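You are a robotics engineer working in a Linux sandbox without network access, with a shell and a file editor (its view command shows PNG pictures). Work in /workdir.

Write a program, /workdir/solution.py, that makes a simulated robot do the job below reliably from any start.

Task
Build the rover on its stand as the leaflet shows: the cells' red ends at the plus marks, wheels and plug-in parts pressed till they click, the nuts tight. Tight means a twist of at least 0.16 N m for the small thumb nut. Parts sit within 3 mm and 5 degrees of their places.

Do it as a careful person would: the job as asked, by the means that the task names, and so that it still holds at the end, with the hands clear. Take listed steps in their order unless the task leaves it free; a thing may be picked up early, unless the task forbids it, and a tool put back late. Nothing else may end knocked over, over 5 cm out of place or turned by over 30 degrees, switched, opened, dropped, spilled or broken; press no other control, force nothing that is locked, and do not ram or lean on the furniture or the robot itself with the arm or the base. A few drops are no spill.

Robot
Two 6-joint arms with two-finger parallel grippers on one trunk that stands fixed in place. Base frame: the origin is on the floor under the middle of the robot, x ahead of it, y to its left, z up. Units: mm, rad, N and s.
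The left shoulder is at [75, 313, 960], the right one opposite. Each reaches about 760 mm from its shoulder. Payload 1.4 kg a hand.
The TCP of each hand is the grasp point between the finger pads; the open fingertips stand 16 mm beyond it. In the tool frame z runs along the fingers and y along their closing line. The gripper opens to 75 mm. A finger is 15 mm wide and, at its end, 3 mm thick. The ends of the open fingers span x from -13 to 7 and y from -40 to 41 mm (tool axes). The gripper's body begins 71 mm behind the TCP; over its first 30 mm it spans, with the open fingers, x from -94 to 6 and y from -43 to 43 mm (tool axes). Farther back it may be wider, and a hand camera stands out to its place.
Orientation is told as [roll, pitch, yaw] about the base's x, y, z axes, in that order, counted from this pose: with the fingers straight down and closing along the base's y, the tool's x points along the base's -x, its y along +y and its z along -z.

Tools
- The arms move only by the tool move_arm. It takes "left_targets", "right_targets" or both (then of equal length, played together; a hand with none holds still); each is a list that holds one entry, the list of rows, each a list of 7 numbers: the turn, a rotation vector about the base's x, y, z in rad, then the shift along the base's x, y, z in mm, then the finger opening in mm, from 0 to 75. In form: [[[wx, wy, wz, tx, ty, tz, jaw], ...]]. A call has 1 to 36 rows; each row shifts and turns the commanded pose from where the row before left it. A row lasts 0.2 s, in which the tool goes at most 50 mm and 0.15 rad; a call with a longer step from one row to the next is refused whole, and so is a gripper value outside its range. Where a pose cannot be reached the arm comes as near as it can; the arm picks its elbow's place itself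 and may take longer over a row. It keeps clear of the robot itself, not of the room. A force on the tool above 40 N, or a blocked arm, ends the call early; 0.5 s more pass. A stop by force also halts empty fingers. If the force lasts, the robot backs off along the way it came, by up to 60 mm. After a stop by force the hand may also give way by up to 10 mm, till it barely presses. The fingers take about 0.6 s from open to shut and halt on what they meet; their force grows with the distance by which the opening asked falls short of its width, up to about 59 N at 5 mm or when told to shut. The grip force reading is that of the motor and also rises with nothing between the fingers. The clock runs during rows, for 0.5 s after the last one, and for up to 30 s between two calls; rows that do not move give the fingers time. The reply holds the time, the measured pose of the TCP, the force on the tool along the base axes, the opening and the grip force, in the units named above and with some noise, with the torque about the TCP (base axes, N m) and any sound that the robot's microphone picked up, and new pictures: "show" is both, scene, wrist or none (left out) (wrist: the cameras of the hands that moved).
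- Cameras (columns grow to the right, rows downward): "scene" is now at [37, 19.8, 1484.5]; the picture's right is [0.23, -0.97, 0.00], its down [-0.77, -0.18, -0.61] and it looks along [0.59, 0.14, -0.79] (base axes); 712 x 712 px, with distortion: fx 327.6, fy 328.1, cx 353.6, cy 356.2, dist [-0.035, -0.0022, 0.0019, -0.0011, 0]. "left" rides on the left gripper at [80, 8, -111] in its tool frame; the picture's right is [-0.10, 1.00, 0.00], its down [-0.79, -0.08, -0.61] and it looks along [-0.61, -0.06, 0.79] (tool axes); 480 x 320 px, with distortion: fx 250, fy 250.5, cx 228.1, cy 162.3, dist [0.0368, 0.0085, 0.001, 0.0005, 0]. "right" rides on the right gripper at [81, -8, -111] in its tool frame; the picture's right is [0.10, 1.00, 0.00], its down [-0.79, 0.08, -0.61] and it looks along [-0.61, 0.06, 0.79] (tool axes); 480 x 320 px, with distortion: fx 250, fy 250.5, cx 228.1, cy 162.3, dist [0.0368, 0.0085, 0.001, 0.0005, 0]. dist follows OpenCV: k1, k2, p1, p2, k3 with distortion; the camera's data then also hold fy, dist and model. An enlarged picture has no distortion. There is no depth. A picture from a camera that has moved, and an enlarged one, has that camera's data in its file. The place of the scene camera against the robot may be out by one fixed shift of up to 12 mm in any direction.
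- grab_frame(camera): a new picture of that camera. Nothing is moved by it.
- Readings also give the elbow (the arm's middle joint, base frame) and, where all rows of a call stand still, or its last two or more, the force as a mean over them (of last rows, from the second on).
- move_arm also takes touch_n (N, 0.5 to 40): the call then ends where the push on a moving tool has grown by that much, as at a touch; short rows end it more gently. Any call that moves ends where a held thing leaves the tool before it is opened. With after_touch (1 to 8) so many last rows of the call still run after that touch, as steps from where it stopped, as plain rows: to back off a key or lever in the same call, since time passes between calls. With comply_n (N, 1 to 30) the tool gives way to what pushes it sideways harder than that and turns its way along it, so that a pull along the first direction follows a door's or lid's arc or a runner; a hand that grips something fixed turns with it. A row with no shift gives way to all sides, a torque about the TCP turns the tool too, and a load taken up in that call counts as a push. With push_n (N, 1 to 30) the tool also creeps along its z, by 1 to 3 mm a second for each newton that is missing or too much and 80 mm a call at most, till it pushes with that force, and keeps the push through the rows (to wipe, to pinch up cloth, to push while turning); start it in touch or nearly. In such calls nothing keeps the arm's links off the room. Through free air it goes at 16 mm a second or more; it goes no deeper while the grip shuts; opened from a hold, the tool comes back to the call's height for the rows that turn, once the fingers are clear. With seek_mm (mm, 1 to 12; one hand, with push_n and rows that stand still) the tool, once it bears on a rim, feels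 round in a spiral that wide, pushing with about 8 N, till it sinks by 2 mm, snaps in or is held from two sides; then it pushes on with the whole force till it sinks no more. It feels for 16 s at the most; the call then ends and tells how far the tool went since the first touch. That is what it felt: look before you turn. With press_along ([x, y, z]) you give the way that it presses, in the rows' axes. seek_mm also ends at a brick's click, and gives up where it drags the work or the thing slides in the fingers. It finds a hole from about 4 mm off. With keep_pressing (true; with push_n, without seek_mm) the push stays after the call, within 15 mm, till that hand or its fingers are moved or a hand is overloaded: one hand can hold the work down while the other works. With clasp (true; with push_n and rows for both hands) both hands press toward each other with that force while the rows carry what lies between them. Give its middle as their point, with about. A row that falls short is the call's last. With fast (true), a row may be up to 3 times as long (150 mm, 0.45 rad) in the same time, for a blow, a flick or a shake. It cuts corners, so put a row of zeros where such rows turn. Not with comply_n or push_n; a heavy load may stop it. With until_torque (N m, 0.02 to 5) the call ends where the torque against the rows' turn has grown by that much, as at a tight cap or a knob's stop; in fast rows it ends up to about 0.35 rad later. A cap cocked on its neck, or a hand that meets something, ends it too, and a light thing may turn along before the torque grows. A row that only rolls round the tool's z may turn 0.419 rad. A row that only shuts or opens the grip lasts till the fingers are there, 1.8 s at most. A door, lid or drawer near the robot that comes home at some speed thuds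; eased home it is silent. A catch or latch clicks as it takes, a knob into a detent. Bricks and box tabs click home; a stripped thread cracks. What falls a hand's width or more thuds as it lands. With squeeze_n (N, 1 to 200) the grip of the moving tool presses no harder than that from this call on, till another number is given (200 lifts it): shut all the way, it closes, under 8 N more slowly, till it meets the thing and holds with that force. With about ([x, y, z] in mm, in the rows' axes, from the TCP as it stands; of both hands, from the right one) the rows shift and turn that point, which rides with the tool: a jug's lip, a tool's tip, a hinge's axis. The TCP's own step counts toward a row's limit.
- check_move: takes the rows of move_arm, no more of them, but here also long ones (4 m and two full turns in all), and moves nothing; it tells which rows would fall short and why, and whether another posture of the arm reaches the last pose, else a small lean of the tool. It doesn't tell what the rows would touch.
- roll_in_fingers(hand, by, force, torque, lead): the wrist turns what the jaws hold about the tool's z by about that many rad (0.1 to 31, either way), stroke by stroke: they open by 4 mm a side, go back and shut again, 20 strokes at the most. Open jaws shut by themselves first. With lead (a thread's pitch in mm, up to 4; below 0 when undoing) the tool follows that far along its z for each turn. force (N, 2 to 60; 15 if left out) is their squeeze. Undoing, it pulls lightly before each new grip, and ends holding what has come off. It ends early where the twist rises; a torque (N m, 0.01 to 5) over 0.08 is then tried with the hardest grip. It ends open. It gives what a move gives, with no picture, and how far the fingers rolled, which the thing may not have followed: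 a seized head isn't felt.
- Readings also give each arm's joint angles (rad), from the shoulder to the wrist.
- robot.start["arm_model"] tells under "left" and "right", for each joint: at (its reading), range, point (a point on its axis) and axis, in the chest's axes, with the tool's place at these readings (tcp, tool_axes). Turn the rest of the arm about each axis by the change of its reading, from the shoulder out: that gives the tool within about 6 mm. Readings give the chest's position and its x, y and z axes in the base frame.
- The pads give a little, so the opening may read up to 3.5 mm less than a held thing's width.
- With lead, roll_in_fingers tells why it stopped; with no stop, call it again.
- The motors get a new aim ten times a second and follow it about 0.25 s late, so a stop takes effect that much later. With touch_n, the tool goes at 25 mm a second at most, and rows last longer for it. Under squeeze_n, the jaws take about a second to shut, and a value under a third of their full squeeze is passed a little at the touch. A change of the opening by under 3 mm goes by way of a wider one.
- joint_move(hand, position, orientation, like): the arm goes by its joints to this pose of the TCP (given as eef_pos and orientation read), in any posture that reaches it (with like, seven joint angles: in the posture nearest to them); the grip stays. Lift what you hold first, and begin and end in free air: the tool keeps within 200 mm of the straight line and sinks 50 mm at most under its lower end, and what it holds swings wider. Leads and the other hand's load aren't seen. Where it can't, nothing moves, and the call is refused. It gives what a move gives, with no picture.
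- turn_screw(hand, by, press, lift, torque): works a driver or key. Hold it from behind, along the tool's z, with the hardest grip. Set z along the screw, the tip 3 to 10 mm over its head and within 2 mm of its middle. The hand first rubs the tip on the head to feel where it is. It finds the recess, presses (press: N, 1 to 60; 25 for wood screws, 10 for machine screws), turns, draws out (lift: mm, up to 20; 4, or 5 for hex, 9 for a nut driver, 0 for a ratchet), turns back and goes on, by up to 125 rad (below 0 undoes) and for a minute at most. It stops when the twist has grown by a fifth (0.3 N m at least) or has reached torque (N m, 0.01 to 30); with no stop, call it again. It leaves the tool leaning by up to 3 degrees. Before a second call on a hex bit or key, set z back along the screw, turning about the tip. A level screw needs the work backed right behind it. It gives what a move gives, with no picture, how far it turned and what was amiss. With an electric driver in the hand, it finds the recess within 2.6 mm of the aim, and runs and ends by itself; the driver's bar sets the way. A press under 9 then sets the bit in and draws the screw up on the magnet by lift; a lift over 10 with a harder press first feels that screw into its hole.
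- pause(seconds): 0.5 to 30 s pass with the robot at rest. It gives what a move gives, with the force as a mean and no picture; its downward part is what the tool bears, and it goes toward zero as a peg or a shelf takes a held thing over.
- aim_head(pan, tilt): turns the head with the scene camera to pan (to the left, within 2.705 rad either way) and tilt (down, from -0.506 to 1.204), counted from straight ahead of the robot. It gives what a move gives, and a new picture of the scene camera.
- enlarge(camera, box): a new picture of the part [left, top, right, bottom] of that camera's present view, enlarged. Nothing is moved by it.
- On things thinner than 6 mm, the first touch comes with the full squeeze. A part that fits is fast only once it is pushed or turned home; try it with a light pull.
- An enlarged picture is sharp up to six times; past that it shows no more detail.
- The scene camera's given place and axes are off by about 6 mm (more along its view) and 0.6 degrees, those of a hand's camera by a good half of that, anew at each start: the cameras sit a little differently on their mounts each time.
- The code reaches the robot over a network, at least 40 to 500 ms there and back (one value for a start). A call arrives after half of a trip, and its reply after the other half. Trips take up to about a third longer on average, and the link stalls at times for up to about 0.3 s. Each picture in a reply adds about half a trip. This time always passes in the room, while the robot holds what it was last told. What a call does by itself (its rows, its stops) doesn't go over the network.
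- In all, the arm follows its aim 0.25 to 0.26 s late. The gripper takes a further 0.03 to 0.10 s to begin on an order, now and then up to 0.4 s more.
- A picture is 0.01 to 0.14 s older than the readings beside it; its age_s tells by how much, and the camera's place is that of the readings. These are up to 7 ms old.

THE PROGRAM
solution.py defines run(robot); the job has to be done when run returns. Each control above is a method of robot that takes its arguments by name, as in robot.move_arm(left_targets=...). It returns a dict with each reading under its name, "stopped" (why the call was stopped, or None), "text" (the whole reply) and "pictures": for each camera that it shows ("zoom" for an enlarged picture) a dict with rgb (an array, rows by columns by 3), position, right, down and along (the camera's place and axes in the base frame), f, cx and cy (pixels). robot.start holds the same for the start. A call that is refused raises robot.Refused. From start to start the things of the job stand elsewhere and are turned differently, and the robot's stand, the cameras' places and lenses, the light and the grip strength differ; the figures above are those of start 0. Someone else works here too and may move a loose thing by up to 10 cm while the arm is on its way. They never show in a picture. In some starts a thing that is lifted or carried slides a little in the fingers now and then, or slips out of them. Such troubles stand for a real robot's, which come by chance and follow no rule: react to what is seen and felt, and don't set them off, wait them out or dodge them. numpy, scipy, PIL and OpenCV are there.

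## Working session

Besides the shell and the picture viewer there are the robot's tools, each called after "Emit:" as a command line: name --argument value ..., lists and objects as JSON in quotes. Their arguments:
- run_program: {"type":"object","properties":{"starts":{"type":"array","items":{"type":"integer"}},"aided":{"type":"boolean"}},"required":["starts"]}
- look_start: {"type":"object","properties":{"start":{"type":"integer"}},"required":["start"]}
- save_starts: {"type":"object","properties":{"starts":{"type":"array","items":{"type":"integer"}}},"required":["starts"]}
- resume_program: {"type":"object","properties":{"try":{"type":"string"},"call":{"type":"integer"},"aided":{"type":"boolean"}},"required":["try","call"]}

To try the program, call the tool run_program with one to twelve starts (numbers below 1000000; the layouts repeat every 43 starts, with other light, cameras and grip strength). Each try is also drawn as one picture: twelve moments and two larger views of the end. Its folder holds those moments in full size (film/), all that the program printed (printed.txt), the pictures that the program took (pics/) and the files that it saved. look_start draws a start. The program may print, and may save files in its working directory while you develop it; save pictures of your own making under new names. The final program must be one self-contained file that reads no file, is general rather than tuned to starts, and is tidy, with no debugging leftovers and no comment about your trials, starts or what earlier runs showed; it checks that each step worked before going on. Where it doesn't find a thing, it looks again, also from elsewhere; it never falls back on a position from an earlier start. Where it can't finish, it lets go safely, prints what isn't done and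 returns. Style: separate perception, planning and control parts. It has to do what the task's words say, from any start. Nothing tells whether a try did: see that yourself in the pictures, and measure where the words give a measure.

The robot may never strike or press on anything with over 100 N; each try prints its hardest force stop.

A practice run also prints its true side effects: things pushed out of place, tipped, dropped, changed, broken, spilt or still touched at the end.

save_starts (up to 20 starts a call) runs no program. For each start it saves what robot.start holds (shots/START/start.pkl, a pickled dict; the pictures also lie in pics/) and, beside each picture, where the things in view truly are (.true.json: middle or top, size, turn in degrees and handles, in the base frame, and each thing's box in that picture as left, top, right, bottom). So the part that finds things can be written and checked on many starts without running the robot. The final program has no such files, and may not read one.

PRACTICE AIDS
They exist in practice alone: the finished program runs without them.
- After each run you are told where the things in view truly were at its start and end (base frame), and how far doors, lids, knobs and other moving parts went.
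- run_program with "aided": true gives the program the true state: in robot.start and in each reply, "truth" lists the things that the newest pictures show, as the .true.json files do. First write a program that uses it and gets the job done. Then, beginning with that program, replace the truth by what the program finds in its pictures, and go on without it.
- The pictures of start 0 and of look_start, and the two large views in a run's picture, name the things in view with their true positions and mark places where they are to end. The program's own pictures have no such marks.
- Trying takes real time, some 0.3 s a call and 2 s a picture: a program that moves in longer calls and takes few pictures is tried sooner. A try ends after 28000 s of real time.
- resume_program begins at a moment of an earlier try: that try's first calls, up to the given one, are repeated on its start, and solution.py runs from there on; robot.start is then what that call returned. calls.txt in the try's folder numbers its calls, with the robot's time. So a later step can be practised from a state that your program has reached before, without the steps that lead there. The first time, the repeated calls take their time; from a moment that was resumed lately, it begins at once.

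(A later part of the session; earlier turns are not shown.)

```bash
cd /workdir; python3 - <<'E'
from PIL import Image, ImageDraw
import glob
fs=sorted(glob.glob('runs/028_start35/pics/*_left.png'))[6:30]
W,H=400,267
im=Image.new('RGB',(W*4,H*6))
for i,f in enumerate(fs):
    p=Image.open(f).resize((W,H)); ImageDraw.Draw(p).text((4,4),f.split('/')[-1],fill='yellow'); im.paste(p,((i%4)*W,(i//4)*H))
im.save('tmp/m35.png')
E
sed -n 40,130p runs/028_start35/calls.txt | tr '\n' ';'; sed -n 85,280p src/d_bench.py; cat dev/fake.py
```

```text
40 104.8 s move_arm;41 108.5 s move_arm;42 109.0 s grab_frame;43 113.7 s move_arm;44 116.7 s move_arm;45 117.1 s grab_frame;46 121.5 s move_arm;47 126.1 s move_arm;48 126.5 s grab_frame;49 131.4 s move_arm;50 136.0 s move_arm;51 136.4 s grab_frame;52 142.4 s move_arm;53 145.4 s move_arm;54 145.8 s grab_frame;55 149.3 s move_arm;56 151.9 s move_arm;57 152.3 s grab_frame;58 154.0 s check_move;59 154.3 s check_move;60 157.1 s move_arm;61 157.6 s grab_frame;62 158.3 s enlarge;63 161.2 s move_arm;64 161.6 s grab_frame;65 162.2 s enlarge;66 164.0 s move_arm;67 165.9 s move_arm;68 167.8 s move_arm;69 168.3 s grab_frame;70 168.9 s enlarge;71 171.5 s move_arm;72 176.0 s move_arm;73 176.4 s grab_frame;74 177.0 s enlarge;75 179.4 s move_arm;76 181.6 s move_arm;77 185.9 s move_arm;78 188.8 s move_arm;79 190.3 s move_arm;80 192.3 s move_arm;81 197.3 s move_arm;82 197.9 s enlarge;83 198.5 s enlarge;84 199.2 s enlarge;85 199.8 s enlarge;86 200.5 s enlarge;87 201.1 s enlarge;88 201.8 s enlarge;89 202.4 s enlarge;90 205.1 s check_move;91 205.5 s check_move;92 208.9 s move_arm;93 209.3 s grab_frame;94 209.9 s enlarge;95 213.0 s move_arm;96 213.4 s grab_frame;97 214.0 s enlarge;98 216.8 s move_arm;99 218.8 s move_arm;100 219.2 s grab_frame;101 219.9 s enlarge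;102 222.4 s move_arm;103 227.2 s move_arm;104 227.6 s grab_frame;105 228.2 s enlarge;106 230.7 s move_arm;107 232.8 s move_arm;108 237.3 s move_arm;109 240.0 s move_arm;110 241.5 s move_arm;111 243.5 s move_arm;112 246.8 s move_arm;113 247.3 s enlarge;114 247.9 s enlarge;115 248.5 s enlarge;116 249.2 s enlarge;117 249.8 s enlarge;118 250.5 s enlarge;119 251.1 s enlarge;120 251.8 s enlarge;121 253.7 s check_move;122 254.2 s check_move;123 258.8 s move_arm;124 259.2 s grab_frame;125 259.8 s enlarge;126 262.2 s move_arm;127 262.7 s grab_frame;128 263.4 s enlarge;129 265.8 s move_arm;130 267.9 s move_arm;    def __init__(self, chassis):
        self.chassis = Body(CHASSIS, chassis)
        self.level = chassis[2, 3] - CHASSIS_HEIGHT
        self.mat = Body(Shape([box(-900, 900, -1200, 1200, -5, 0, MAT, plain=True)]),
                        pose((*chassis[:2, 3], self.level)), weight=0)
        self.plate = Body(PLATE, np.eye(4), weight=0)
        self.trays, self.obstacles, self.parts, self.suspects, self.refuted = [], [], [], [], []
        self.front = chassis[0, 3] - 110

    def fixtures(self):
        return [self.mat, self.plate, self.chassis] + self.trays

    def bodies(self, without=()):
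        return [b for b in self.fixtures() + self.parts if b not in without]

    def loose(self, kind):
        return [p for p in self.parts if p.kind is kind and p.seat is None]

    def mounted(self, seat):
        return next((p for p in self.parts if p.seat is seat), None)

    def lose(self, part):
        self.parts.remove(part)
        if part.rough:
            self.refuted.append(part)

    def lacking(self):
        kinds = [seat.kind for seat in STEPS]
        for part in self.parts:
            kinds.remove(part.kind)
        return kinds

    def boards(self):
        """The things whose first solid is a board on which parts may lie, the highest first."""
        return [p for p in self.parts if p.kind is DECK] + [self.chassis] + self.trays

    def overlap(self, points):
        """How deep some points reach into a board."""
        planes = [b.shape.planes[:b.shape.face_ranges[0][1]] @ inverse(b.pose) for b in self.boards()]
        return max(0.0, *(-(points @ p[:, :3].T + p[:, 3]).max(axis=1).min() for p in planes))

    def floors(self, place, reach):
        """The heights of the surfaces that lie within reach of a place."""
        levels, covered = [], False
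        for body in self.boards():
            corners = body.shape.solids[0].points
            local = apply(inverse(body.pose), place)[:2]
            outside = np.max([corners.min(axis=0)[:2] - local, local - corners.max(axis=0)[:2]])
            if outside < reach and not covered:
                levels.append(body.pose[2, 3] + corners[:, 2].max())
            covered |= outside < -reach
        return levels + [self.level] * (not covered)

    def top_view(self, view, camera, height, half=(300, 700), cell=2.0):
        """The picture laid flat on a level plane round the chassis, and the place of each of its cells."""
        x, y = np.meshgrid(np.arange(-half[0], half[0], cell), np.arange(-half[1], half[1], cell), indexing="ij")
        places = np.stack([x + self.chassis.pose[0, 3], y + self.chassis.pose[1, 3], np.full(x.shape, height)], axis=-1)
        pixels = view.pixels(apply(inverse(camera), places))
        return view.colours(pixels, 1.2) * view.holds(pixels)[..., None], places


class Survey:
    """Finds the chassis, the trays, the nested parts and the big obstacles with the head's camera."""

    AIMS = [(0, 1.0), (0, 0.75), (0, 1.2), (0.6, 0.9), (-0.6, 0.9), (0, 0.9)]
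    AREA = np.array([(x, y, z) for x in (-230, 230) for y in (-480, 510) for z in (-35, 10)])
    TILE = 142

    def __init__(self, robot):
        self.robot = robot
        self.wide = self.camera = None

    def enlarged(self, points):
        """A sharp view of the region round some points."""
        pixels = np.clip(self.wide.pixels(apply(inverse(self.camera), points)), 0, self.wide.size)
        low, high = pixels.min(axis=0), pixels.max(axis=0)
        counts = np.maximum(np.ceil((high - low) / (self.TILE - 8)), 1).astype(int)
        pictures = []
        for tile in np.ndindex(*counts):
            middle = low + (high - low) * (np.array(tile) + 0.5) / counts
            corner = np.clip(middle - self.TILE / 2, 0, self.wide.size - self.TILE).astype(int)
            reply = self.robot.enlarge(camera="scene", box=[*corner.tolist(), *(corner + self.TILE).tolist()])
            pictures.append(reply["pictures"]["zoom"])
        return View.joined(pictures, self.wide)

    def whole(self, bench):
        return self.enlarged(self.AREA + bench.chassis.pose[:3, 3])

    def run(self):
        """Returns the bench and the view in which it was found; only the last aim may do without a tray."""
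        for pan, tilt in self.AIMS:
            self.wide = View(self.robot.aim_head(pan=pan, tilt=tilt)["pictures"]["scene"])
            for guess in self.red_plates():
                self.camera = self.wide.reported
                view = self.enlarged(self.AREA + guess)
                bench = self.find_chassis(view, guess)
                if bench and (self.find_trays(view, bench) or (pan, tilt) == self.AIMS[-1]):
                    self.find_obstacles(bench)
                    return bench, view
        raise Trouble("the chassis is nowhere to be seen")

    def again(self, bench):
        """A new view of the bench, from which the loose parts that have gone are struck off."""
        view = self.whole(bench)
        self.camera = Fit([view], self.camera, spread(0.1, 1), bench.fixtures()).refine((6, 3, 2)).camera
        bench.parts = [p for p in bench.parts if p.seat or still_there(view, self.camera, bench, p).support > 0.3]
        return view

    def red_plates(self):
        """The places of the largest red patches, taken to be as large as the chassis."""
        r, g, b = np.moveaxis(self.wide.image.astype(float), 2, 0)
        red = ((r > 2.3 * g) & (r > 2.0 * b) & (g < 1.5 * b) & (r > 50)).astype(np.uint8)
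        patches = [cv2.convexHull(c) for c in cv2.findContours(red, cv2.RETR_EXTERNAL, cv2.CHAIN_APPROX_SIMPLE)[0]]
        plate = ConvexHull(CHASSIS.solids[0].points[:, :2]).volume
        for patch in sorted(patches, key=cv2.contourArea, reverse=True)[:2]:
            rays = self.wide.rays(patch[:, 0]) @ self.wide.reported[:3, :3].T
            if cv2.contourArea(patch) > 500 and rays[:, 2].max() < -0.2:
                flat = rays / -rays[:, 2:]
                drop = np.sqrt(plate / ConvexHull(flat[:, :2]).volume)
                yield self.wide.reported[:3, 3] + drop * (flat.min(axis=0) + flat.max(axis=0)) / 2

    def find_chassis(self, view, guess):
        for yaw in np.radians([0, 10, -10, 20, -20]):
            bench = Bench(pose(guess, rot_z(yaw)))
            chassis = Body(CHASSIS, bench.chassis.pose, spread((0, 0, 6), 30))
            fit = Fit([view], self.wide.reported, spread((0.6, 0.6, 0), 0), [chassis, bench.mat])
            fit.slide(40, chassis).refine((24, 16, 12, 6, 3, 2))
            if chassis.support > 0.5:
                self.camera = fit.camera
                return Bench(chassis.pose)
        return None

    def tray_middle(self, view, bench, tray):
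        """The middle of the patch as large as a tray that is most like wood and best framed by the mat."""
        colours, places = bench.top_view(view, self.camera, bench.level + BOARD_HEIGHT)
        hue, size = tint(colours)[0], np.diff(tray.bounds)[[2, 0]] / (places[1, 0, 0] - places[0, 0, 0])
        green, wooden = hue[..., 1] - hue[..., 0] > 0.25, np.linalg.norm(hue - tint(WOOD)[0], axis=2) < 0.25
        wood, inner, outer = (cv2.boxFilter(np.float32(mask), -1, tuple((size + rim).astype(int)), normalize=False,
                                            borderType=cv2.BORDER_CONSTANT) for mask, rim in ((wooden, 0), (green, 0), (green, 16)))
        beside = np.abs((places[..., 1] - bench.chassis.pose[1, 3]) * tray.side - 230) < 150
        return places[np.unravel_index(np.argmax((0.3 * wood + outer - 3 * inner) * beside), beside.shape)]

    def find_trays(self, view, bench):
        """Add the trays and the parts that lie in their nests; tell whether both trays are found."""
        for tray in TRAYS:
            x0, x1, y0, y1 = tray.bounds
            middle, tries = self.tray_middle(view, bench, tray), []
            for yaw in heading(bench.chassis.pose) + np.radians([0, 3, -3, 7, -7]):
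                at = pose(middle, rot_z(yaw)) @ pose((-(x0 + x1) / 2, -(y0 + y1) / 2, 0))
                board = Body(tray.shape, at, spread((0, 0, 4), (10, 10, 0)))
                nested = [Body(kind.shape, at @ nest, leader=board) for kind, nest in tray.nests]
                fit = Fit([view], self.camera, spread(0.1, 1.5), [board, *nested, *bench.fixtures()])
                fit.slide(20, board).refine((16, 12, 6, 3, 2))
                tries.append((np.median([b.support for b in [board] + nested]), board.pose, fit.camera))
                if tries[-1][0] > 0.6:
                    break
            support, at, camera = max(tries, key=lambda t: t[0])
            note("tray", tray.side, support, len(tries), apply(at, ((x0 + x1) / 2, (y0 + y1) / 2, 0)) - middle)
            if support > 0.35:
                self.camera = camera
                bench.trays.append(Body(tray.shape, at))
                bench.parts += [Part(kind, at @ nest) for kind, nest in tray.nests]
        fits = [still_there(view, self.camera, bench, p) for p in bench.parts]
        bench.parts = [Part(p.kind, fit.pose) for p, fit in zip(bench.parts, fits) if fit.support > 0.45]
        return len(bench.trays) == len(TRAYS)

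    def find_obstacles(self, bench):
        """Wall off the leaflet behind the chassis and the orange cloth beside the trays."""
        colours, places = bench.top_view(self.wide, self.camera, bench.level, (450, 900))
        if bench.trays:
            wood = np.vstack([apply(b.pose, b.shape.solids[0].points[4:] * 0.8) for b in bench.trays])
            pixels = self.wide.pixels(apply(inverse(self.camera), wood))
            colours = colours * WOOD / np.median(self.wide.colours(pixels[None], 1.2)[0], axis=0)
        hue, level = tint(colours)
        x0, y0 = bench.chassis.pose[:2, 3]
        green = (np.linalg.norm(hue - tint(MAT)[0], axis=2) < 0.2) & (np.abs(places[..., 1] - y0) < 400)
        bench.front = np.min(places[green.sum(axis=1) > 50, 0, 0], initial=bench.front)
        pale = (np.linalg.norm(hue, axis=2) < 0.17) & (level > tint(WOOD)[1] - 0.3)
        for tray in bench.trays:
            corners, local = tray.shape.solids[0].points[:, :2], apply(inverse(tray.pose), places)[..., :2]
            pale &= np.any((local < corners.min(axis=0) - 25) | (local > corners.max(axis=0) + 25), axis=2)
        pale = cv2.morphologyEx(np.uint8(pale & (places[..., 0] > x0 + 110)), cv2.MORPH_OPEN, np.ones((5, 21)))
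        solids = []
        for y in np.arange(y0 - 360, y0 + 360, 30):
            strip = places[(pale > 0) & (np.abs(places[..., 1] - y - 15) < 15)]
            if len(strip):
                solids.append(box(strip[:, 0].min() - 5, x0 + 600, y, y + 30, bench.level, bench.level + 300, WHITE))
        cloth = np.uint8(np.linalg.norm(hue - tint(ORANGE)[0], axis=2) < 0.3)
        cloth = cv2.morphologyEx(cloth, cv2.MORPH_OPEN, np.ones((17, 17)))
        for patch in cv2.findContours(cloth, cv2.RETR_EXTERNAL, cv2.CHAIN_APPROX_SIMPLE)[0]:
            corners = cv2.approxPolyDP(cv2.convexHull(patch), 2, True)[:, 0]
            solids.append(prism(places[corners[:, 1], corners[:, 0], :2], bench.level, bench.level + 55, ORANGE))
        bench.obstacles = [Body(Shape([s]), np.eye(4), weight=0) for s in solids]


def still_there(view, camera, bench, part):
from replay import *
class Fake:
    """Replays the survey's pictures of a run."""
    def __init__(s,run): s.run=run; s.k=3
    def aim_head(s,**k): s.k+=1; return dict(pictures=dict(scene=picture(s.run,s.k)))
    def enlarge(s,**k): s.k+=1; return dict(pictures=dict(zoom=picture(s.run,s.k)))
```

View /workdir/tmp/m35.png

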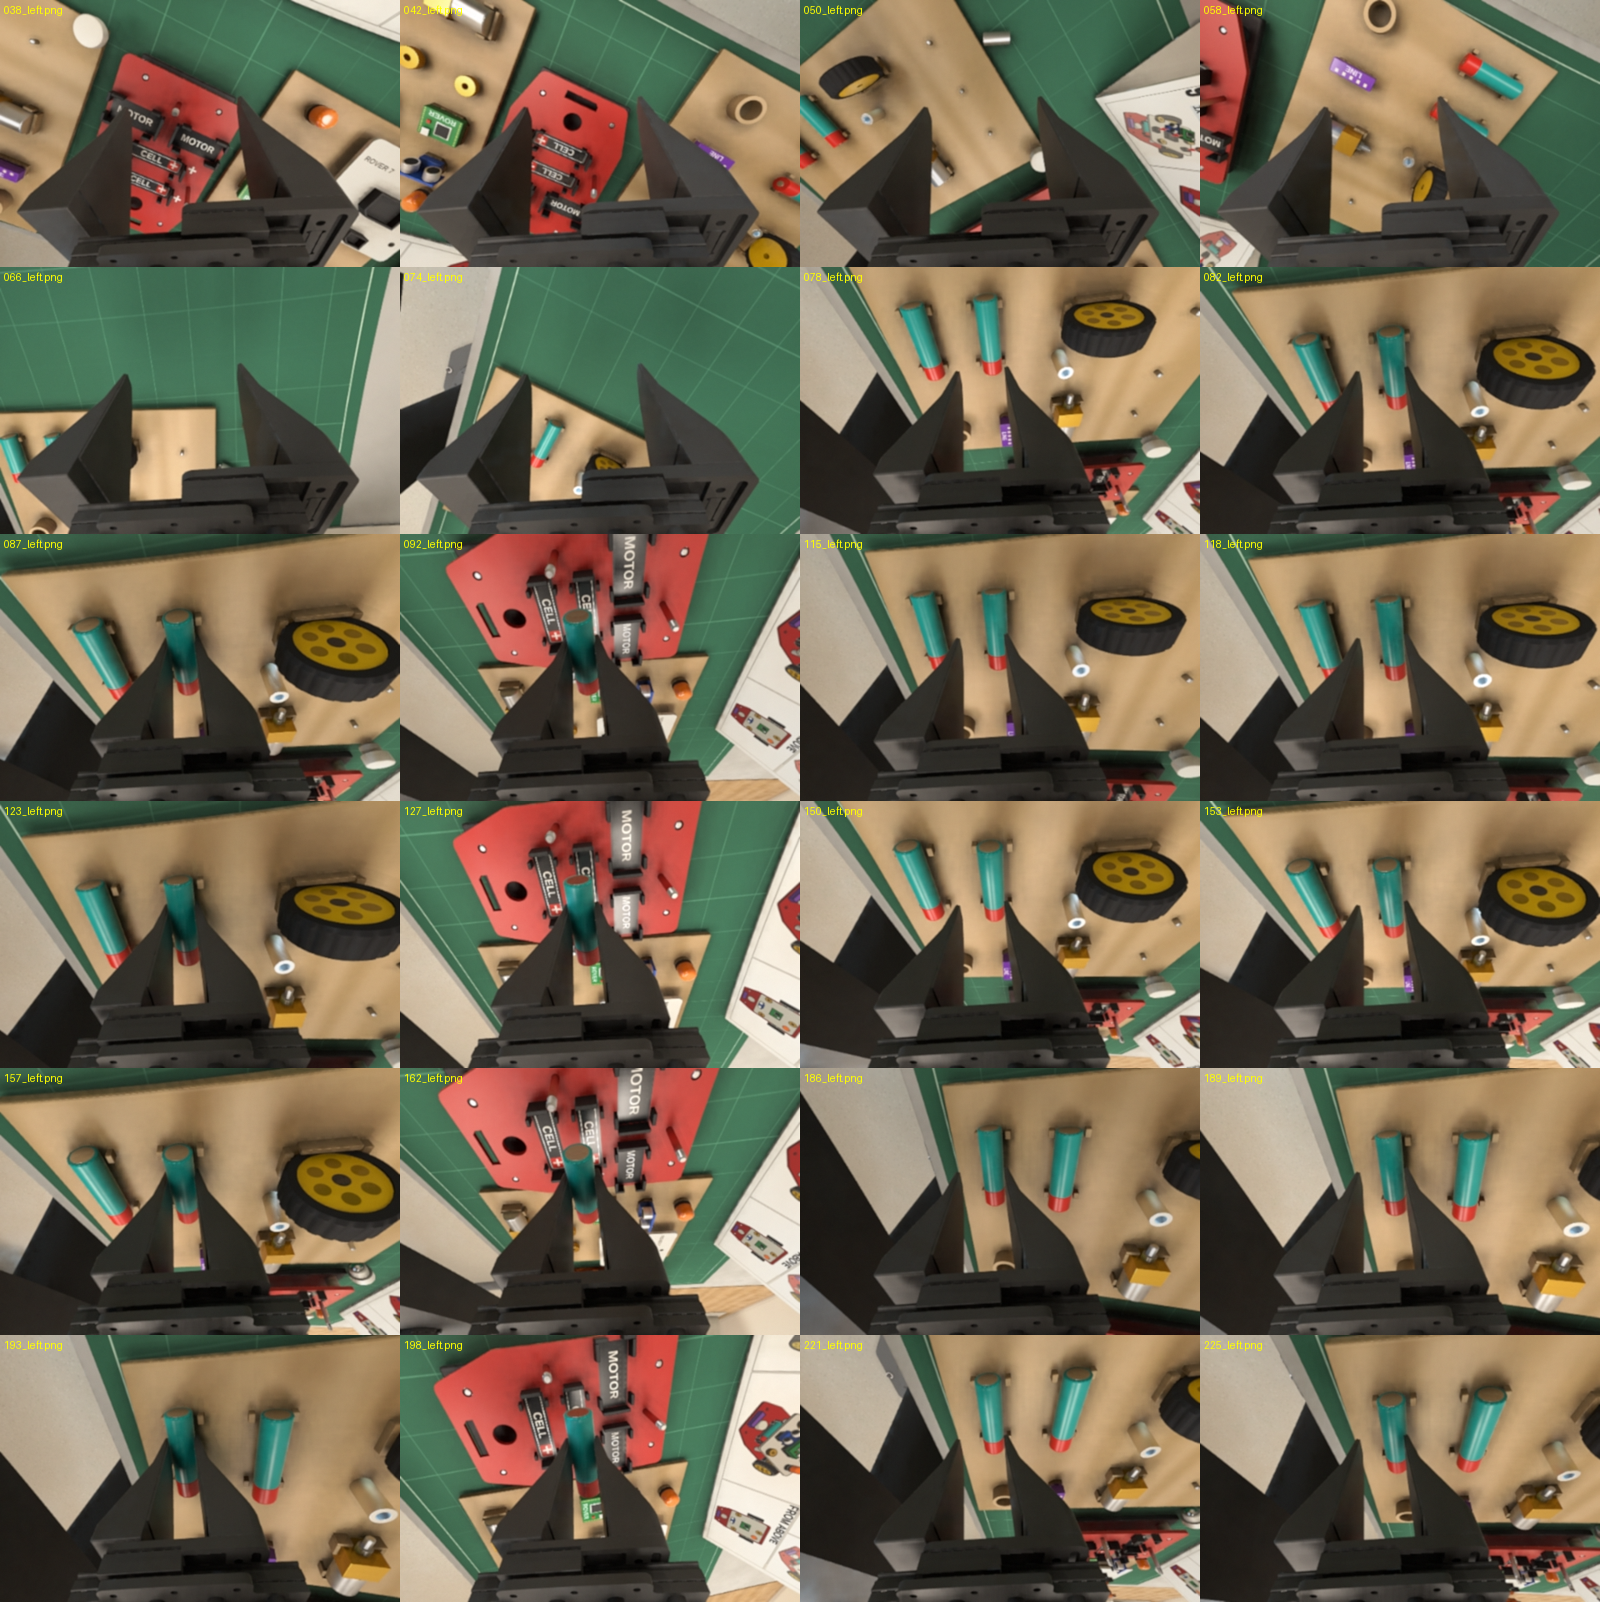

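```bash
cd /workdir; cat src/h_work.py
```

```text
from g_plan import *


# ======================================================================
# Control: taking, placing, pressing and screwing
# ======================================================================

class Hands:
    """Carries out the planner's moves, one arm at a time, and checks each by sight, feel or sound."""

    SQUEEZE, TRIES = 40, 4
    NUT_REST, PITCH = 5.2, 0.8

    def __init__(self, eyes, planner):
        self.eyes, self.planner, self.bench, self.busy = eyes, planner, eyes.bench, None

    def use(self, arm):
        """Give the bench to one arm, or to none."""
        if self.busy not in (None, arm):
            self.travel(self.busy, parking(self.busy))
        self.busy = arm

    def travel(self, arm, joints):
        arm.move(route(arm, joints, Terrain(self.bench, [arm.load])))

    def hover(self, arm, tool, rise):
        self.travel(arm, arm.calibration.joints(above(arm, tool, Terrain(self.bench, [arm.load]), rise)))

    def withdraw(self, arm):
        """Draw the hand up till it stands clear."""
        out = shifted(arm.pose, 20 * (way_out if arm.load is None else way_up)(arm.pose))
        arm.follow(arm.line(out, 5) + arm.line(above(arm, out, Terrain(self.bench, [arm.load]), 0), 15, out))

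    def calibrate(self, arm):
        """Learn where the camera sits on the hand and how the joints err."""
        self.use(arm)
        doubt = spread(0.35, 3)
        for joints, opening in self.planner.practice_postures(arm):
            arm.jaw = opening
            arm.follow(route(arm, joints, Terrain(self.bench)), rest=1)
            if opening > 40:
                doubt = self.eyes.find_mount(arm, doubt)
            self.eyes.look(arm)

    def check_reach(self, arm, tool, way):
        """Shun a pose if the robot's own body may be in the way there or on the way in."""
        if not arm.can_reach([shifted(tool, way + 25 * Z), shifted(tool, way), tool]):
            arm.shunned.append((tool, 8.0))
            raise Trouble("the robot's body is in the way")

    def visit(self, carry):
        """Bring the open hand over the part that it is to take, and see how that lies."""
        arm, tool = carry.arm, carry.start @ carry.grasp
        self.use(arm)
        self.check_reach(arm, shifted(tool, -4 * X), 25 * way_out(tool))
        self.check_reach(arm, shifted(carry.goal @ carry.grasp, -7 * X), (carry.part.kind.depth + 6) * carry.entry)
        carry.part.pose, arm.jaw = carry.start, carry.opening
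        self.hover(arm, shifted(tool, 25 * way_out(tool)), 10)
        self.eyes.locate(arm, carry.part)

    def straddle(self, arm, part, grasp, see):
        """Lower the open fingers round a part; see is the way to look at it from close by."""
        tool = part.pose @ grasp
        out = way_out(tool)
        rise = 4 + np.max((apply(part.pose, part.shape.points) - apply(tool, 16 * Z)) @ out)
        arm.go(shifted(tool, rise * out), 8)
        see(arm, part)
        if not is_near(part.pose @ grasp, tool, 8, 15):
            raise Trouble(f"the {part.kind.name} has been moved")
        tool = part.pose @ grasp
        arm.settle(shifted(tool, rise * out), out, 1.5)
        arm.go(tool, 4, free=False)
        note("down", difference(arm.pose, tool))
        if not is_near(arm.pose, tool, 5.5, 3):
            arm.shunned.append((tool, 1.0))
            raise Trouble(f"the fingers do not get round the {part.kind.name}")
        arm.take_stock()
        arm.settle(tool, 0 * out, 1.4, 2)

    def take(self, carry):
        arm, part = carry.arm, carry.part
        self.straddle(arm, part, carry.grasp, self.eyes.locate)
        before = arm.pose
        arm.grip(0, self.SQUEEZE, rest=2)
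        note("shut", arm.width, carry.width, difference(arm.pose, part.pose @ carry.grasp), difference(arm.pose, before))
        if not -3.5 < arm.width - carry.width < 2.5 or (arm.pose - part.pose @ carry.grasp)[2, 3] > 3.2:
            arm.shunned.append((before, 1.0))
            arm.grip(carry.opening, rest=1)
            part.rough = True
            raise Trouble(f"the fingers have not shut on the {part.kind.name} as they should")
        closing = arm.pose[:3, 1]
        part.pose = shifted(part.pose, closing * (closing @ (arm.pose @ inverse(carry.grasp) - part.pose)[:3, 3]))
        self.eyes.see_grasped(arm, part)
        if carry.engaged:
            carry.goal = turned_like(part.kind, carry.goal, part.pose)
        else:
            self.lift(carry)

    def lift(self, carry):
        """Lift a part out of its place; if the arm sags too much, the fingers have caught something else along with it."""
        arm, before = carry.arm, carry.arm.pose
        self.withdraw(arm)
        sag = (arm.calibration.tool(arm.target) - arm.pose)[2, 3]
        note("lifted", sag)
        if sag > (25 if carry.part.kind is MOTOR else 17):
            arm.shunned.append((before, 2.0))
            arm.load, carry.part.rough = None, True
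            arm.go(before, 3, rest=1, free=False)
            arm.grip(carry.opening, rest=1)
            raise Trouble(f"the {carry.part.kind.name} does not come free")

    def check_load(self, arm):
        if not self.eyes.see_load(arm):
            raise Trouble(f"the {arm.name} hand's camera does not make out the {arm.load.kind.name} or the bench")

    def deliver(self, carry):
        """Bring the held part into its seat; if it is not bound there or does not go in, rest it on the bench."""
        arm = carry.arm
        if carry.seat:
            if any(self.try_seat(carry, attempt) for attempt in range(self.TRIES)):
                return self.release(carry)
            arm.shunned.append((carry.goal @ carry.grasp, 1.5))
            carry.part.rough = True
        if (carry.seat or not self.planner.adjust(carry)) and not self.planner.set_down(carry):
            raise Trouble(f"no place is found for the {carry.part.kind.name}")
        self.hover(arm, carry.tool(10), 5)
        self.eyes.see_load(arm)
        arm.go(carry.tool(5), 6)
        arm.settle(carry.tool(5), Z, 2)
        arm.go(carry.tool(-3), 2, rest=1, free=False)
        self.release(carry)

    def approach(self, carry):
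        """Bring the held part before its seat; tell whether it still sits in the fingers as planned."""
        arm, kind, hold = carry.arm, carry.part.kind, carry.arm.hold
        if not self.planner.adjust(carry):
            return False
        if kind is NUT:
            self.planner.first_turn(carry)
        self.hover(arm, carry.tool(kind.depth + 6), 5)
        self.check_load(arm)
        if not is_near(arm.hold, hold, 3, 4):
            return False
        arm.go(carry.tool(kind.depth + 4), 6)
        self.check_load(arm)
        arm.settle(carry.tool(kind.depth + 3), carry.entry, 0.7)
        note("ready", difference(arm.pose, carry.tool(kind.depth + 3)))
        return True

    def try_seat(self, carry, attempt):
        """Tell whether the held part has gone into its seat; if not, it is drawn back."""
        arm, kind, entered = carry.arm, carry.part.kind, carry.engaged
        if not (entered or self.approach(carry)):
            return False
        arm.sounds, carry.engaged = [], True
        if kind is NUT:
            if self.start_nut(carry, 2 + 0.6 * attempt):
                return True
        elif entered or self.enter(carry, (1.1 + 0.4 * attempt) * (1.6 if kind is SPACER else 1)):
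            if self.press_home(carry) if kind.push else self.slide_home(carry):
                return True
        if carry.way_left() < (8 if kind is NUT else kind.depth - 2) and self.is_fast(carry):
            self.press(carry, kind.push + 2)
            return True
        print(f"The {kind.name} has not gone in.")
        arm.go(carry.tool(kind.depth + 6), 4)
        carry.engaged, carry.spot = False, np.zeros(2)
        self.withdraw(arm)
        return False

    def is_fast(self, carry):
        """Tell whether the part stands up to a short pull; a longer one would lift the chassis off its stand."""
        arm, way = carry.arm, max(carry.way_left(), 0)
        for pull in (7, 15) if way > 1.5 else (7,):
            arm.go(carry.tool(way + pull), 2, rest=1, free=False)
            if self.eyes.look(arm).sure and carry.way_left() > way + 2:
                return False
        note("FAST", way, carry.way_left())
        return True

    def lean(self, carry, way):
        """Bring the part to some way short of its goal and let it bear lightly on whatever stops it."""
        arm, force = carry.arm, carry.gentle_force()
        arm.move(arm.line(carry.tool(way), 2) + [carry.bearing(way, force * k / 3) for k in (1, 2, 3)], rest=1, free=False)
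        note("probe", force, difference(arm.pose, carry.tool(0)), carry.part.kind.depth)

    def feel(self, carry, way, radius):
        """Rub the part round in a spiral while it bears lightly on whatever stops it; the aim allows for where it has strayed."""
        force, twist, middle = carry.gentle_force(), 0.015 * (carry.part.kind is DECK), np.clip(-0.7 * carry.aside(), -2, 2)
        spiral = [carry.bearing(way, force, middle + radius * (k + 4) / 28 * rot_z(k * np.pi / 4)[:2, 0], twist * np.sin(k / 2))
                  for k in range(25)]
        carry.arm.move(spiral + [carry.bearing(way, force, middle), carry.bearing(way, force)], rest=1, free=False)
        note("felt", difference(carry.arm.pose, carry.tool(0)))

    def enter(self, carry, pace):
        """Set the part down at one spot after another till it sinks into its seat; tell whether to go on with it.

        A short plug may be in without having sunk noticeably, and the module always is, so they are pressed in any case.
        """
        arm, kind = carry.arm, carry.part.kind
        rim = kind.depth
        for count, spot in enumerate(carry.spots(pace)[:1 if kind is MODULE else None]):
            if count:
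                arm.go(carry.tool(rim + 3), 3)
                carry.spot = spot
                arm.settle(carry.tool(rim + 3), carry.entry, 0.5)
            self.lean(carry, kind.depth - 2)
            if carry.way_left() > rim - 4.5:
                self.feel(carry, kind.depth - 2, 3.5)
            if carry.way_left() < rim - 4.5:
                return True
            rim = max(rim, min(carry.way_left(), kind.depth + 3))
        return kind.depth < 8 and kind.push > 0

    def slide_home(self, carry):
        """Lower a part that needs no push; tell whether it is home or will drop the rest of the way."""
        arm = carry.arm
        drop, aside = {SPACER: (10, 5.5), MOTOR: (2.5, 2.5), DECK: (0, 2.5)}[carry.part.kind]
        arm.go(carry.tool(-3), 3, rest=1, free=False)
        for again in (True, False):
            self.eyes.see_load(arm)
            note("seen", difference(arm.pose @ arm.hold, carry.goal))
            if is_near(arm.pose @ arm.hold, carry.tool(np.clip(carry.way_left(), 0, drop)) @ arm.hold, aside, 3.5):
                return True
            if not again or length(carry.aside()) > 7:
                return False
            self.feel(carry, -2, 2)
            arm.go(carry.tool(-2), 3, free=False)

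    def press(self, carry, force):
        """Push the part straight toward its seat with some force; tell whether it has clicked."""
        arm, way = carry.arm, max(carry.way_left(), 0)
        rising = [carry.bearing(way * (1 - share), force * share) for share in np.linspace(0.2, 1, 9)]
        arm.follow(rising + rising[-1:] * 3 + [carry.bearing(0, force * share) for share in (0.6, 0.3, 0.1, 0)], free=False)
        note("pushed", force, difference(arm.pose, carry.tool(0)))
        return [s for s in arm.sounds if s in ("snap", "pop")][-1:] == ["snap"]

    def press_home(self, carry):
        """Press ever harder till the part clicks; if it is all but home, the fingertips may be what holds it up."""
        rises = [1.5, 2.0] if carry.entry[2] > 0.9 else []
        for more in (0, 4, 8, 11):
            if more and carry.way_left() > carry.part.kind.depth - 1:
                break
            if more and rises and carry.way_left() < 4 and length(carry.aside()) < 3:
                self.grip_higher(carry, rises.pop())
            elif more:
                self.feel(carry, carry.way_left() - 2, 3.5)
            if self.press(carry, carry.part.kind.push + more):
                return True
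        return False

    def grip_higher(self, carry, rise):
        """Shift the fingers up on a part that stands in its seat."""
        arm, before = carry.arm, carry.arm.pose
        arm.load, hold = None, arm.hold
        arm.grip(carry.release, rest=1)
        arm.settle(shifted(before, (rise + 0.4) * Z), 0 * Z, 0.8, 3)
        arm.grip(0, self.SQUEEZE, rest=2)
        arm.load, arm.hold = carry.part, inverse(shifted(before, Z * (arm.pose - before)[2, 3])) @ before @ hold
        note("regrip", difference(arm.pose, before), arm.width)

    def start_nut(self, carry, radius):
        """Set the nut on its post and give it a first turn."""
        arm, way, angle = carry.arm, self.NUT_REST - 1, carry.turn
        self.lean(carry, way)
        self.feel(carry, way, radius)
        turns = np.linspace(0, -angle, int(angle / 0.14) + 2)[1:]
        path = [carry.bearing(way, carry.gentle_force(), spin=a) for a in turns]
        arm.move(path + [carry.bearing(way, 0, spin=-angle)], free=False)
        carry.goal = nudged(carry.goal, np.r_[-angle * Z, 0 * Z])
        self.eyes.see_load(arm)
        note("seen", difference(arm.pose @ arm.hold, carry.goal))
        return is_near(spun_like(NUT, arm.pose @ arm.hold, carry.goal), shifted(carry.goal, (self.NUT_REST - 0.6) * Z), 2.2, 6)

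    def release(self, carry):
        arm, part = carry.arm, carry.part
        screwed = part.kind is NUT and carry.seat is not None
        part.pose, part.seat, part.level, arm.load = shifted(carry.goal, screwed * self.NUT_REST * Z), carry.seat, True, None
        arm.sounds = []
        arm.grip(carry.release, rest=1)
        self.withdraw(arm)
        seen = self.eyes.see_left(arm, part)
        if part.seat and part.kind is WHEEL and not seen:
            self.level_wheel(carry)
        if "pop" in arm.sounds or not (seen or screwed or part.seat and part.kind.push):
            part.seat, part.rough, part.level = None, True, False
            raise Trouble(f"the {part.kind.name} has not stayed where it was put")

    def level_wheel(self, carry):
        """Draw a mounted wheel gently outward, so that its motor drops back if it has ridden up in its bay."""
        arm = carry.arm
        arm.go(shifted(carry.tool(0), 30 * Z), 8)
        arm.settle(shifted(carry.tool(0), 30 * Z), Z, 1.5)
        arm.go(carry.tool(0), 4, free=False)
        arm.grip(0, 15, rest=2)
        arm.move([carry.bearing(0, -force) for force in (1, 2, 3, 3, 2, 1, 0)], rest=1, free=False)
        arm.grip(carry.release, rest=1)
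        self.withdraw(arm)
        note("levelled", self.eyes.see_left(arm, carry.part))

    def put_back(self, carry):
        """Rest whatever the fingers hold, by feel alone, where it was taken."""
        arm, tool = carry.arm, carry.start @ carry.grasp
        try:
            self.withdraw(arm)
            self.hover(arm, tool, 30)
        except (Trouble, Slip):
            tool = shifted(arm.pose, (self.bench.level - arm.pose[2, 3]) * Z)
        arm.load = None
        arm.follow(arm.line(shifted(tool, -5 * Z), 4), free=False, touch_n=5)
        arm.grip(arm.width + 10, rest=1)

    def recover(self, carry):
        """Leave the busy hand empty and clear of the bench; a part that may have entered its seat is let go there."""
        arm = self.busy
        if arm is None:
            return
        if arm.load is not None and carry.engaged:
            carry.part.pose = shifted(carry.goal, max(carry.way_left(), 0) * carry.entry)
            carry.part.rough, carry.part.level, arm.load = True, False, None
            arm.grip(carry.release, rest=1)
        elif arm.load is not None:
            part, arm.load = arm.load, None
            arm.grip(0, self.SQUEEZE, rest=3)
            if arm.width > 3:
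                arm.load, arm.held_width = part, arm.width
                self.put_back(carry)
            self.bench.lose(part)
        elif arm.jaw == 0 and arm.width > 1:
            arm.grip(arm.width + 9, rest=1)
        if Terrain(self.bench).headroom(apply(arm.pose, carried_points(arm))) < 15:
            self.withdraw(arm)

    def tighten(self, nut):
        """Turn a nut down, stroke by stroke, till it twice stands up to a firm twist."""
        stroke = self.planner.stroke(nut)
        arm, turned, stops = stroke.arm, 0.0, 0
        note("stroke", arm.name, stroke.cost, np.degrees(stroke.angle), np.degrees(np.arccos(-stroke.tool(0, 0)[2, 2])))
        self.use(arm)
        nut.pose, arm.jaw = shifted(stroke.start, stroke.height(nut) * Z), stroke.OPENING
        self.hover(arm, stroke.tool(0, 25), 0)
        self.eyes.see_nut(arm, nut)
        self.straddle(arm, nut, stroke.grasp, self.eyes.see_nut)
        nearly_down = stroke.height(nut) < 2.5
        for count in itertools.count(1):
            firm = nearly_down or stops > 0 or stroke.height(nut) < 0.4 or turned > 18 * np.pi
            push = 0 if stroke.height(nut) < 3.5 else 1.5 if turned < 4 * np.pi else 4
            angle, stopped = self.turn_nut(stroke, nut, firm, push)
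            turned, stops = turned + angle, stops + 1 if stopped else 0
            if stops == 3 or turned > 24 * np.pi:
                break
            if count % 4 == 0:
                self.eyes.see_nut(arm, nut)
            arm.settle(stroke.tool(0, stroke.height(nut)), 0 * Z, 2.5, 2)
        self.withdraw(arm)
        self.eyes.see_nut(arm, nut)
        if stops < 3 or stroke.height(nut) > 1.8:
            arm.shunned.append((stroke.tool(0, 0), 1.5))
            raise Trouble("the nut has not come down tight")

    def turn_nut(self, stroke, nut, firm, push):
        """One stroke there and back; returns the angle turned and whether the twist has stopped it."""
        arm, height = stroke.arm, stroke.height(nut)
        angle, pace, squeeze, torque = (min(stroke.angle, 1.2), 0.04, 45, 0.3) if firm else (stroke.angle, 0.14, 20, 0.2)
        lower = max(height - self.PITCH * angle / (2 * np.pi), 0)
        path = stroke.path((0, angle), (height, lower), pace, push) + [arm.calibration.joints(stroke.tool(angle, lower))]
        arm.jaw = 0
        stopped = not arm.follow(path, pause=1, free=False, squeeze_n=squeeze, until_torque=torque)
        reached = -difference(arm.pose, stroke.tool(0, height))[2]
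        note("turned", firm, arm.width, np.degrees(reached), difference(arm.pose, stroke.tool(reached, lower)), stroke.drift)
        if arm.width < 15:
            self.withdraw(arm)
            arm.grip(stroke.OPENING, rest=1)
            if not self.eyes.see_nut(arm, nut):
                self.bench.lose(nut)
            raise Trouble("the fingers have lost the nut")
        if stopped and "torque" not in arm.halt:
            arm.shunned.append((stroke.tool(reached, 0), 1.5))
            raise Trouble(f"the hand was stopped at the nut: {arm.halt}")
        if not stopped and not firm:
            stroke.drift[:2] += 0.4 * difference(arm.pose, stroke.tool(reached, lower))[3:5]
        nut.pose, arm.jaw = shifted(stroke.start, (height if stopped else lower) * Z), stroke.OPENING
        arm.move(stroke.path((reached, 0), (stroke.height(nut),) * 2, 0.14), pause=1, squeeze_n=200)
        return reached, stopped


# ======================================================================
# The job
# ======================================================================

class Builder:
    """Goes through the leaflet's steps, and tries again when one has not worked."""

    ATTEMPTS = 18

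    def __init__(self, robot):
        self.arms = [Arm(robot, "left"), Arm(robot, "right")]
        for arm in self.arms:
            arm.follow(arm.sweep(parking(arm)))
        self.eyes = Eyes(robot)
        self.bench = self.eyes.bench
        self.planner = Planner(self.bench, self.arms)
        self.hands = Hands(self.eyes, self.planner)
        self.mishaps = (Trouble, Slip, robot.Refused, ValueError)
        self.carry = None

    def prepare(self):
        """Calibrate both arms, and look for the parts that the head's camera has not made out."""
        for _ in range(3):
            with contextlib.suppress(*self.mishaps):
                for arm in reversed(self.arms):
                    self.hands.calibrate(arm)
                return self.scan(self.bench.chassis.pose[:3, 3] + 100 * X)
        raise Trouble("the arms do not get over the bench")

    def look_down_on(self, place):
        """Bring a hand's camera over a place; returns its arm, or None if neither gets there."""
        lookout = self.planner.lookout(place)
        if lookout is not None:
            arm, tool = lookout
            self.hands.use(arm)
            arm.jaw = WIDEST_JAW
            with contextlib.suppress(Trouble):
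                self.hands.travel(arm, arm.calibration.joints(tool))
                return arm
        return None

    def scan(self, near, kind=None):
        """Look over the bench with the hands' cameras till it lacks no part, or none of one kind."""
        for place in self.planner.scan_places(near):
            if not any(kind in (None, k) for k in self.bench.lacking()):
                return
            arm = self.look_down_on(place)
            if arm is not None:
                self.eyes.scan(arm)

    def find(self, kind):
        """Look for the parts of some kind that have got lost; one at least has to be known."""
        if kind not in self.bench.lacking():
            return
        near = self.carry.part.middle if self.carry else self.bench.chassis.pose[:3, 3]
        self.bench.suspects = []
        self.hands.use(None)
        self.eyes.review()
        self.scan(near, kind)
        for part in sorted(self.bench.suspects, key=lambda p: -p.merit):
            if part.kind is kind and not self.bench.loose(kind):
                self.bench.parts.append(part)
                with contextlib.suppress(Trouble):
                    self.inspect(part)
        if not self.bench.loose(kind):
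            self.bench.refuted = []
            raise Trouble(f"the {kind.name} is nowhere to be seen")

    def inspect(self, part):
        """Look at a loose part from near, as if for the first time."""
        part.rough, arm = True, self.look_down_on(part.middle)
        if arm is None:
            self.bench.lose(part)
        else:
            self.eyes.locate(arm, part)

    def reconsider(self, seat):
        """Look again at the loose parts that belong in a seat or seem to lie in its way; after some looks, seek them anew."""
        place = (self.bench.chassis.pose @ seat.pose)[:3, 3]
        for part in list(self.bench.parts):
            if part.seat is None and (part.kind is seat.kind or part.rough and length(part.middle - place) < 120):
                part.rough, part.doubts = True, part.doubts + 1
                if part.doubts > 3:
                    self.bench.lose(part)
                else:
                    self.inspect(part)

    def bring(self, seat):
        """Carry a part to a seat, or one stage nearer to it."""
        self.find(seat.kind)
        for part in self.bench.loose(seat.kind):
            if part.rough and part.doubts:
                self.inspect(part)
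        try:
            carry = self.carry = self.planner.next_carry(seat)
        except Trouble:
            self.reconsider(seat)
            raise
        note("carry", seat.name, carry)
        self.hands.visit(carry)
        way = self.planner.way_in(carry.part, seat)
        carry.engaged = carry.seat is not None and np.isfinite(way)
        if not seat.kind.push and way < (np.inf if seat.kind is NUT else 2):
            carry.part.seat = seat
        elif self.planner.confirm(carry):
            self.hands.take(carry)
            self.hands.deliver(carry)
        else:
            carry.arm.shunned.append((carry.start @ carry.grasp, 0.4))

    def mount(self, seat):
        """Tell whether a step has been done."""
        for _ in range(self.ATTEMPTS):
            try:
                if self.bench.mounted(seat) is None:
                    self.bring(seat)
                if self.bench.mounted(seat) is not None:
                    if seat.kind is NUT:
                        self.hands.tighten(self.bench.mounted(seat))
                    return True
            except self.mishaps as mishap:
                print(f"{seat.name}: {mishap}")
                if self.carry:
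                    self.carry.shun(0.5)
                with contextlib.suppress(*self.mishaps):
                    self.hands.recover(self.carry)
        return False

    def stand_clear(self):
        for _ in range(3):
            with contextlib.suppress(*self.mishaps):
                self.hands.recover(self.carry)
                return self.hands.use(None)
            self.hands.withdraw(self.hands.busy)


def run(robot):
    left = list(STEPS)
    try:
        builder = Builder(robot)
        builder.prepare()
        while left and builder.mount(left[0]):
            left.pop(0)
        builder.stand_clear()
    except Trouble as trouble:
        print(f"Stopped: {trouble}.")
    print("Not done: " + ", ".join(seat.name for seat in left) + "." if left else "The rover is built.")
```

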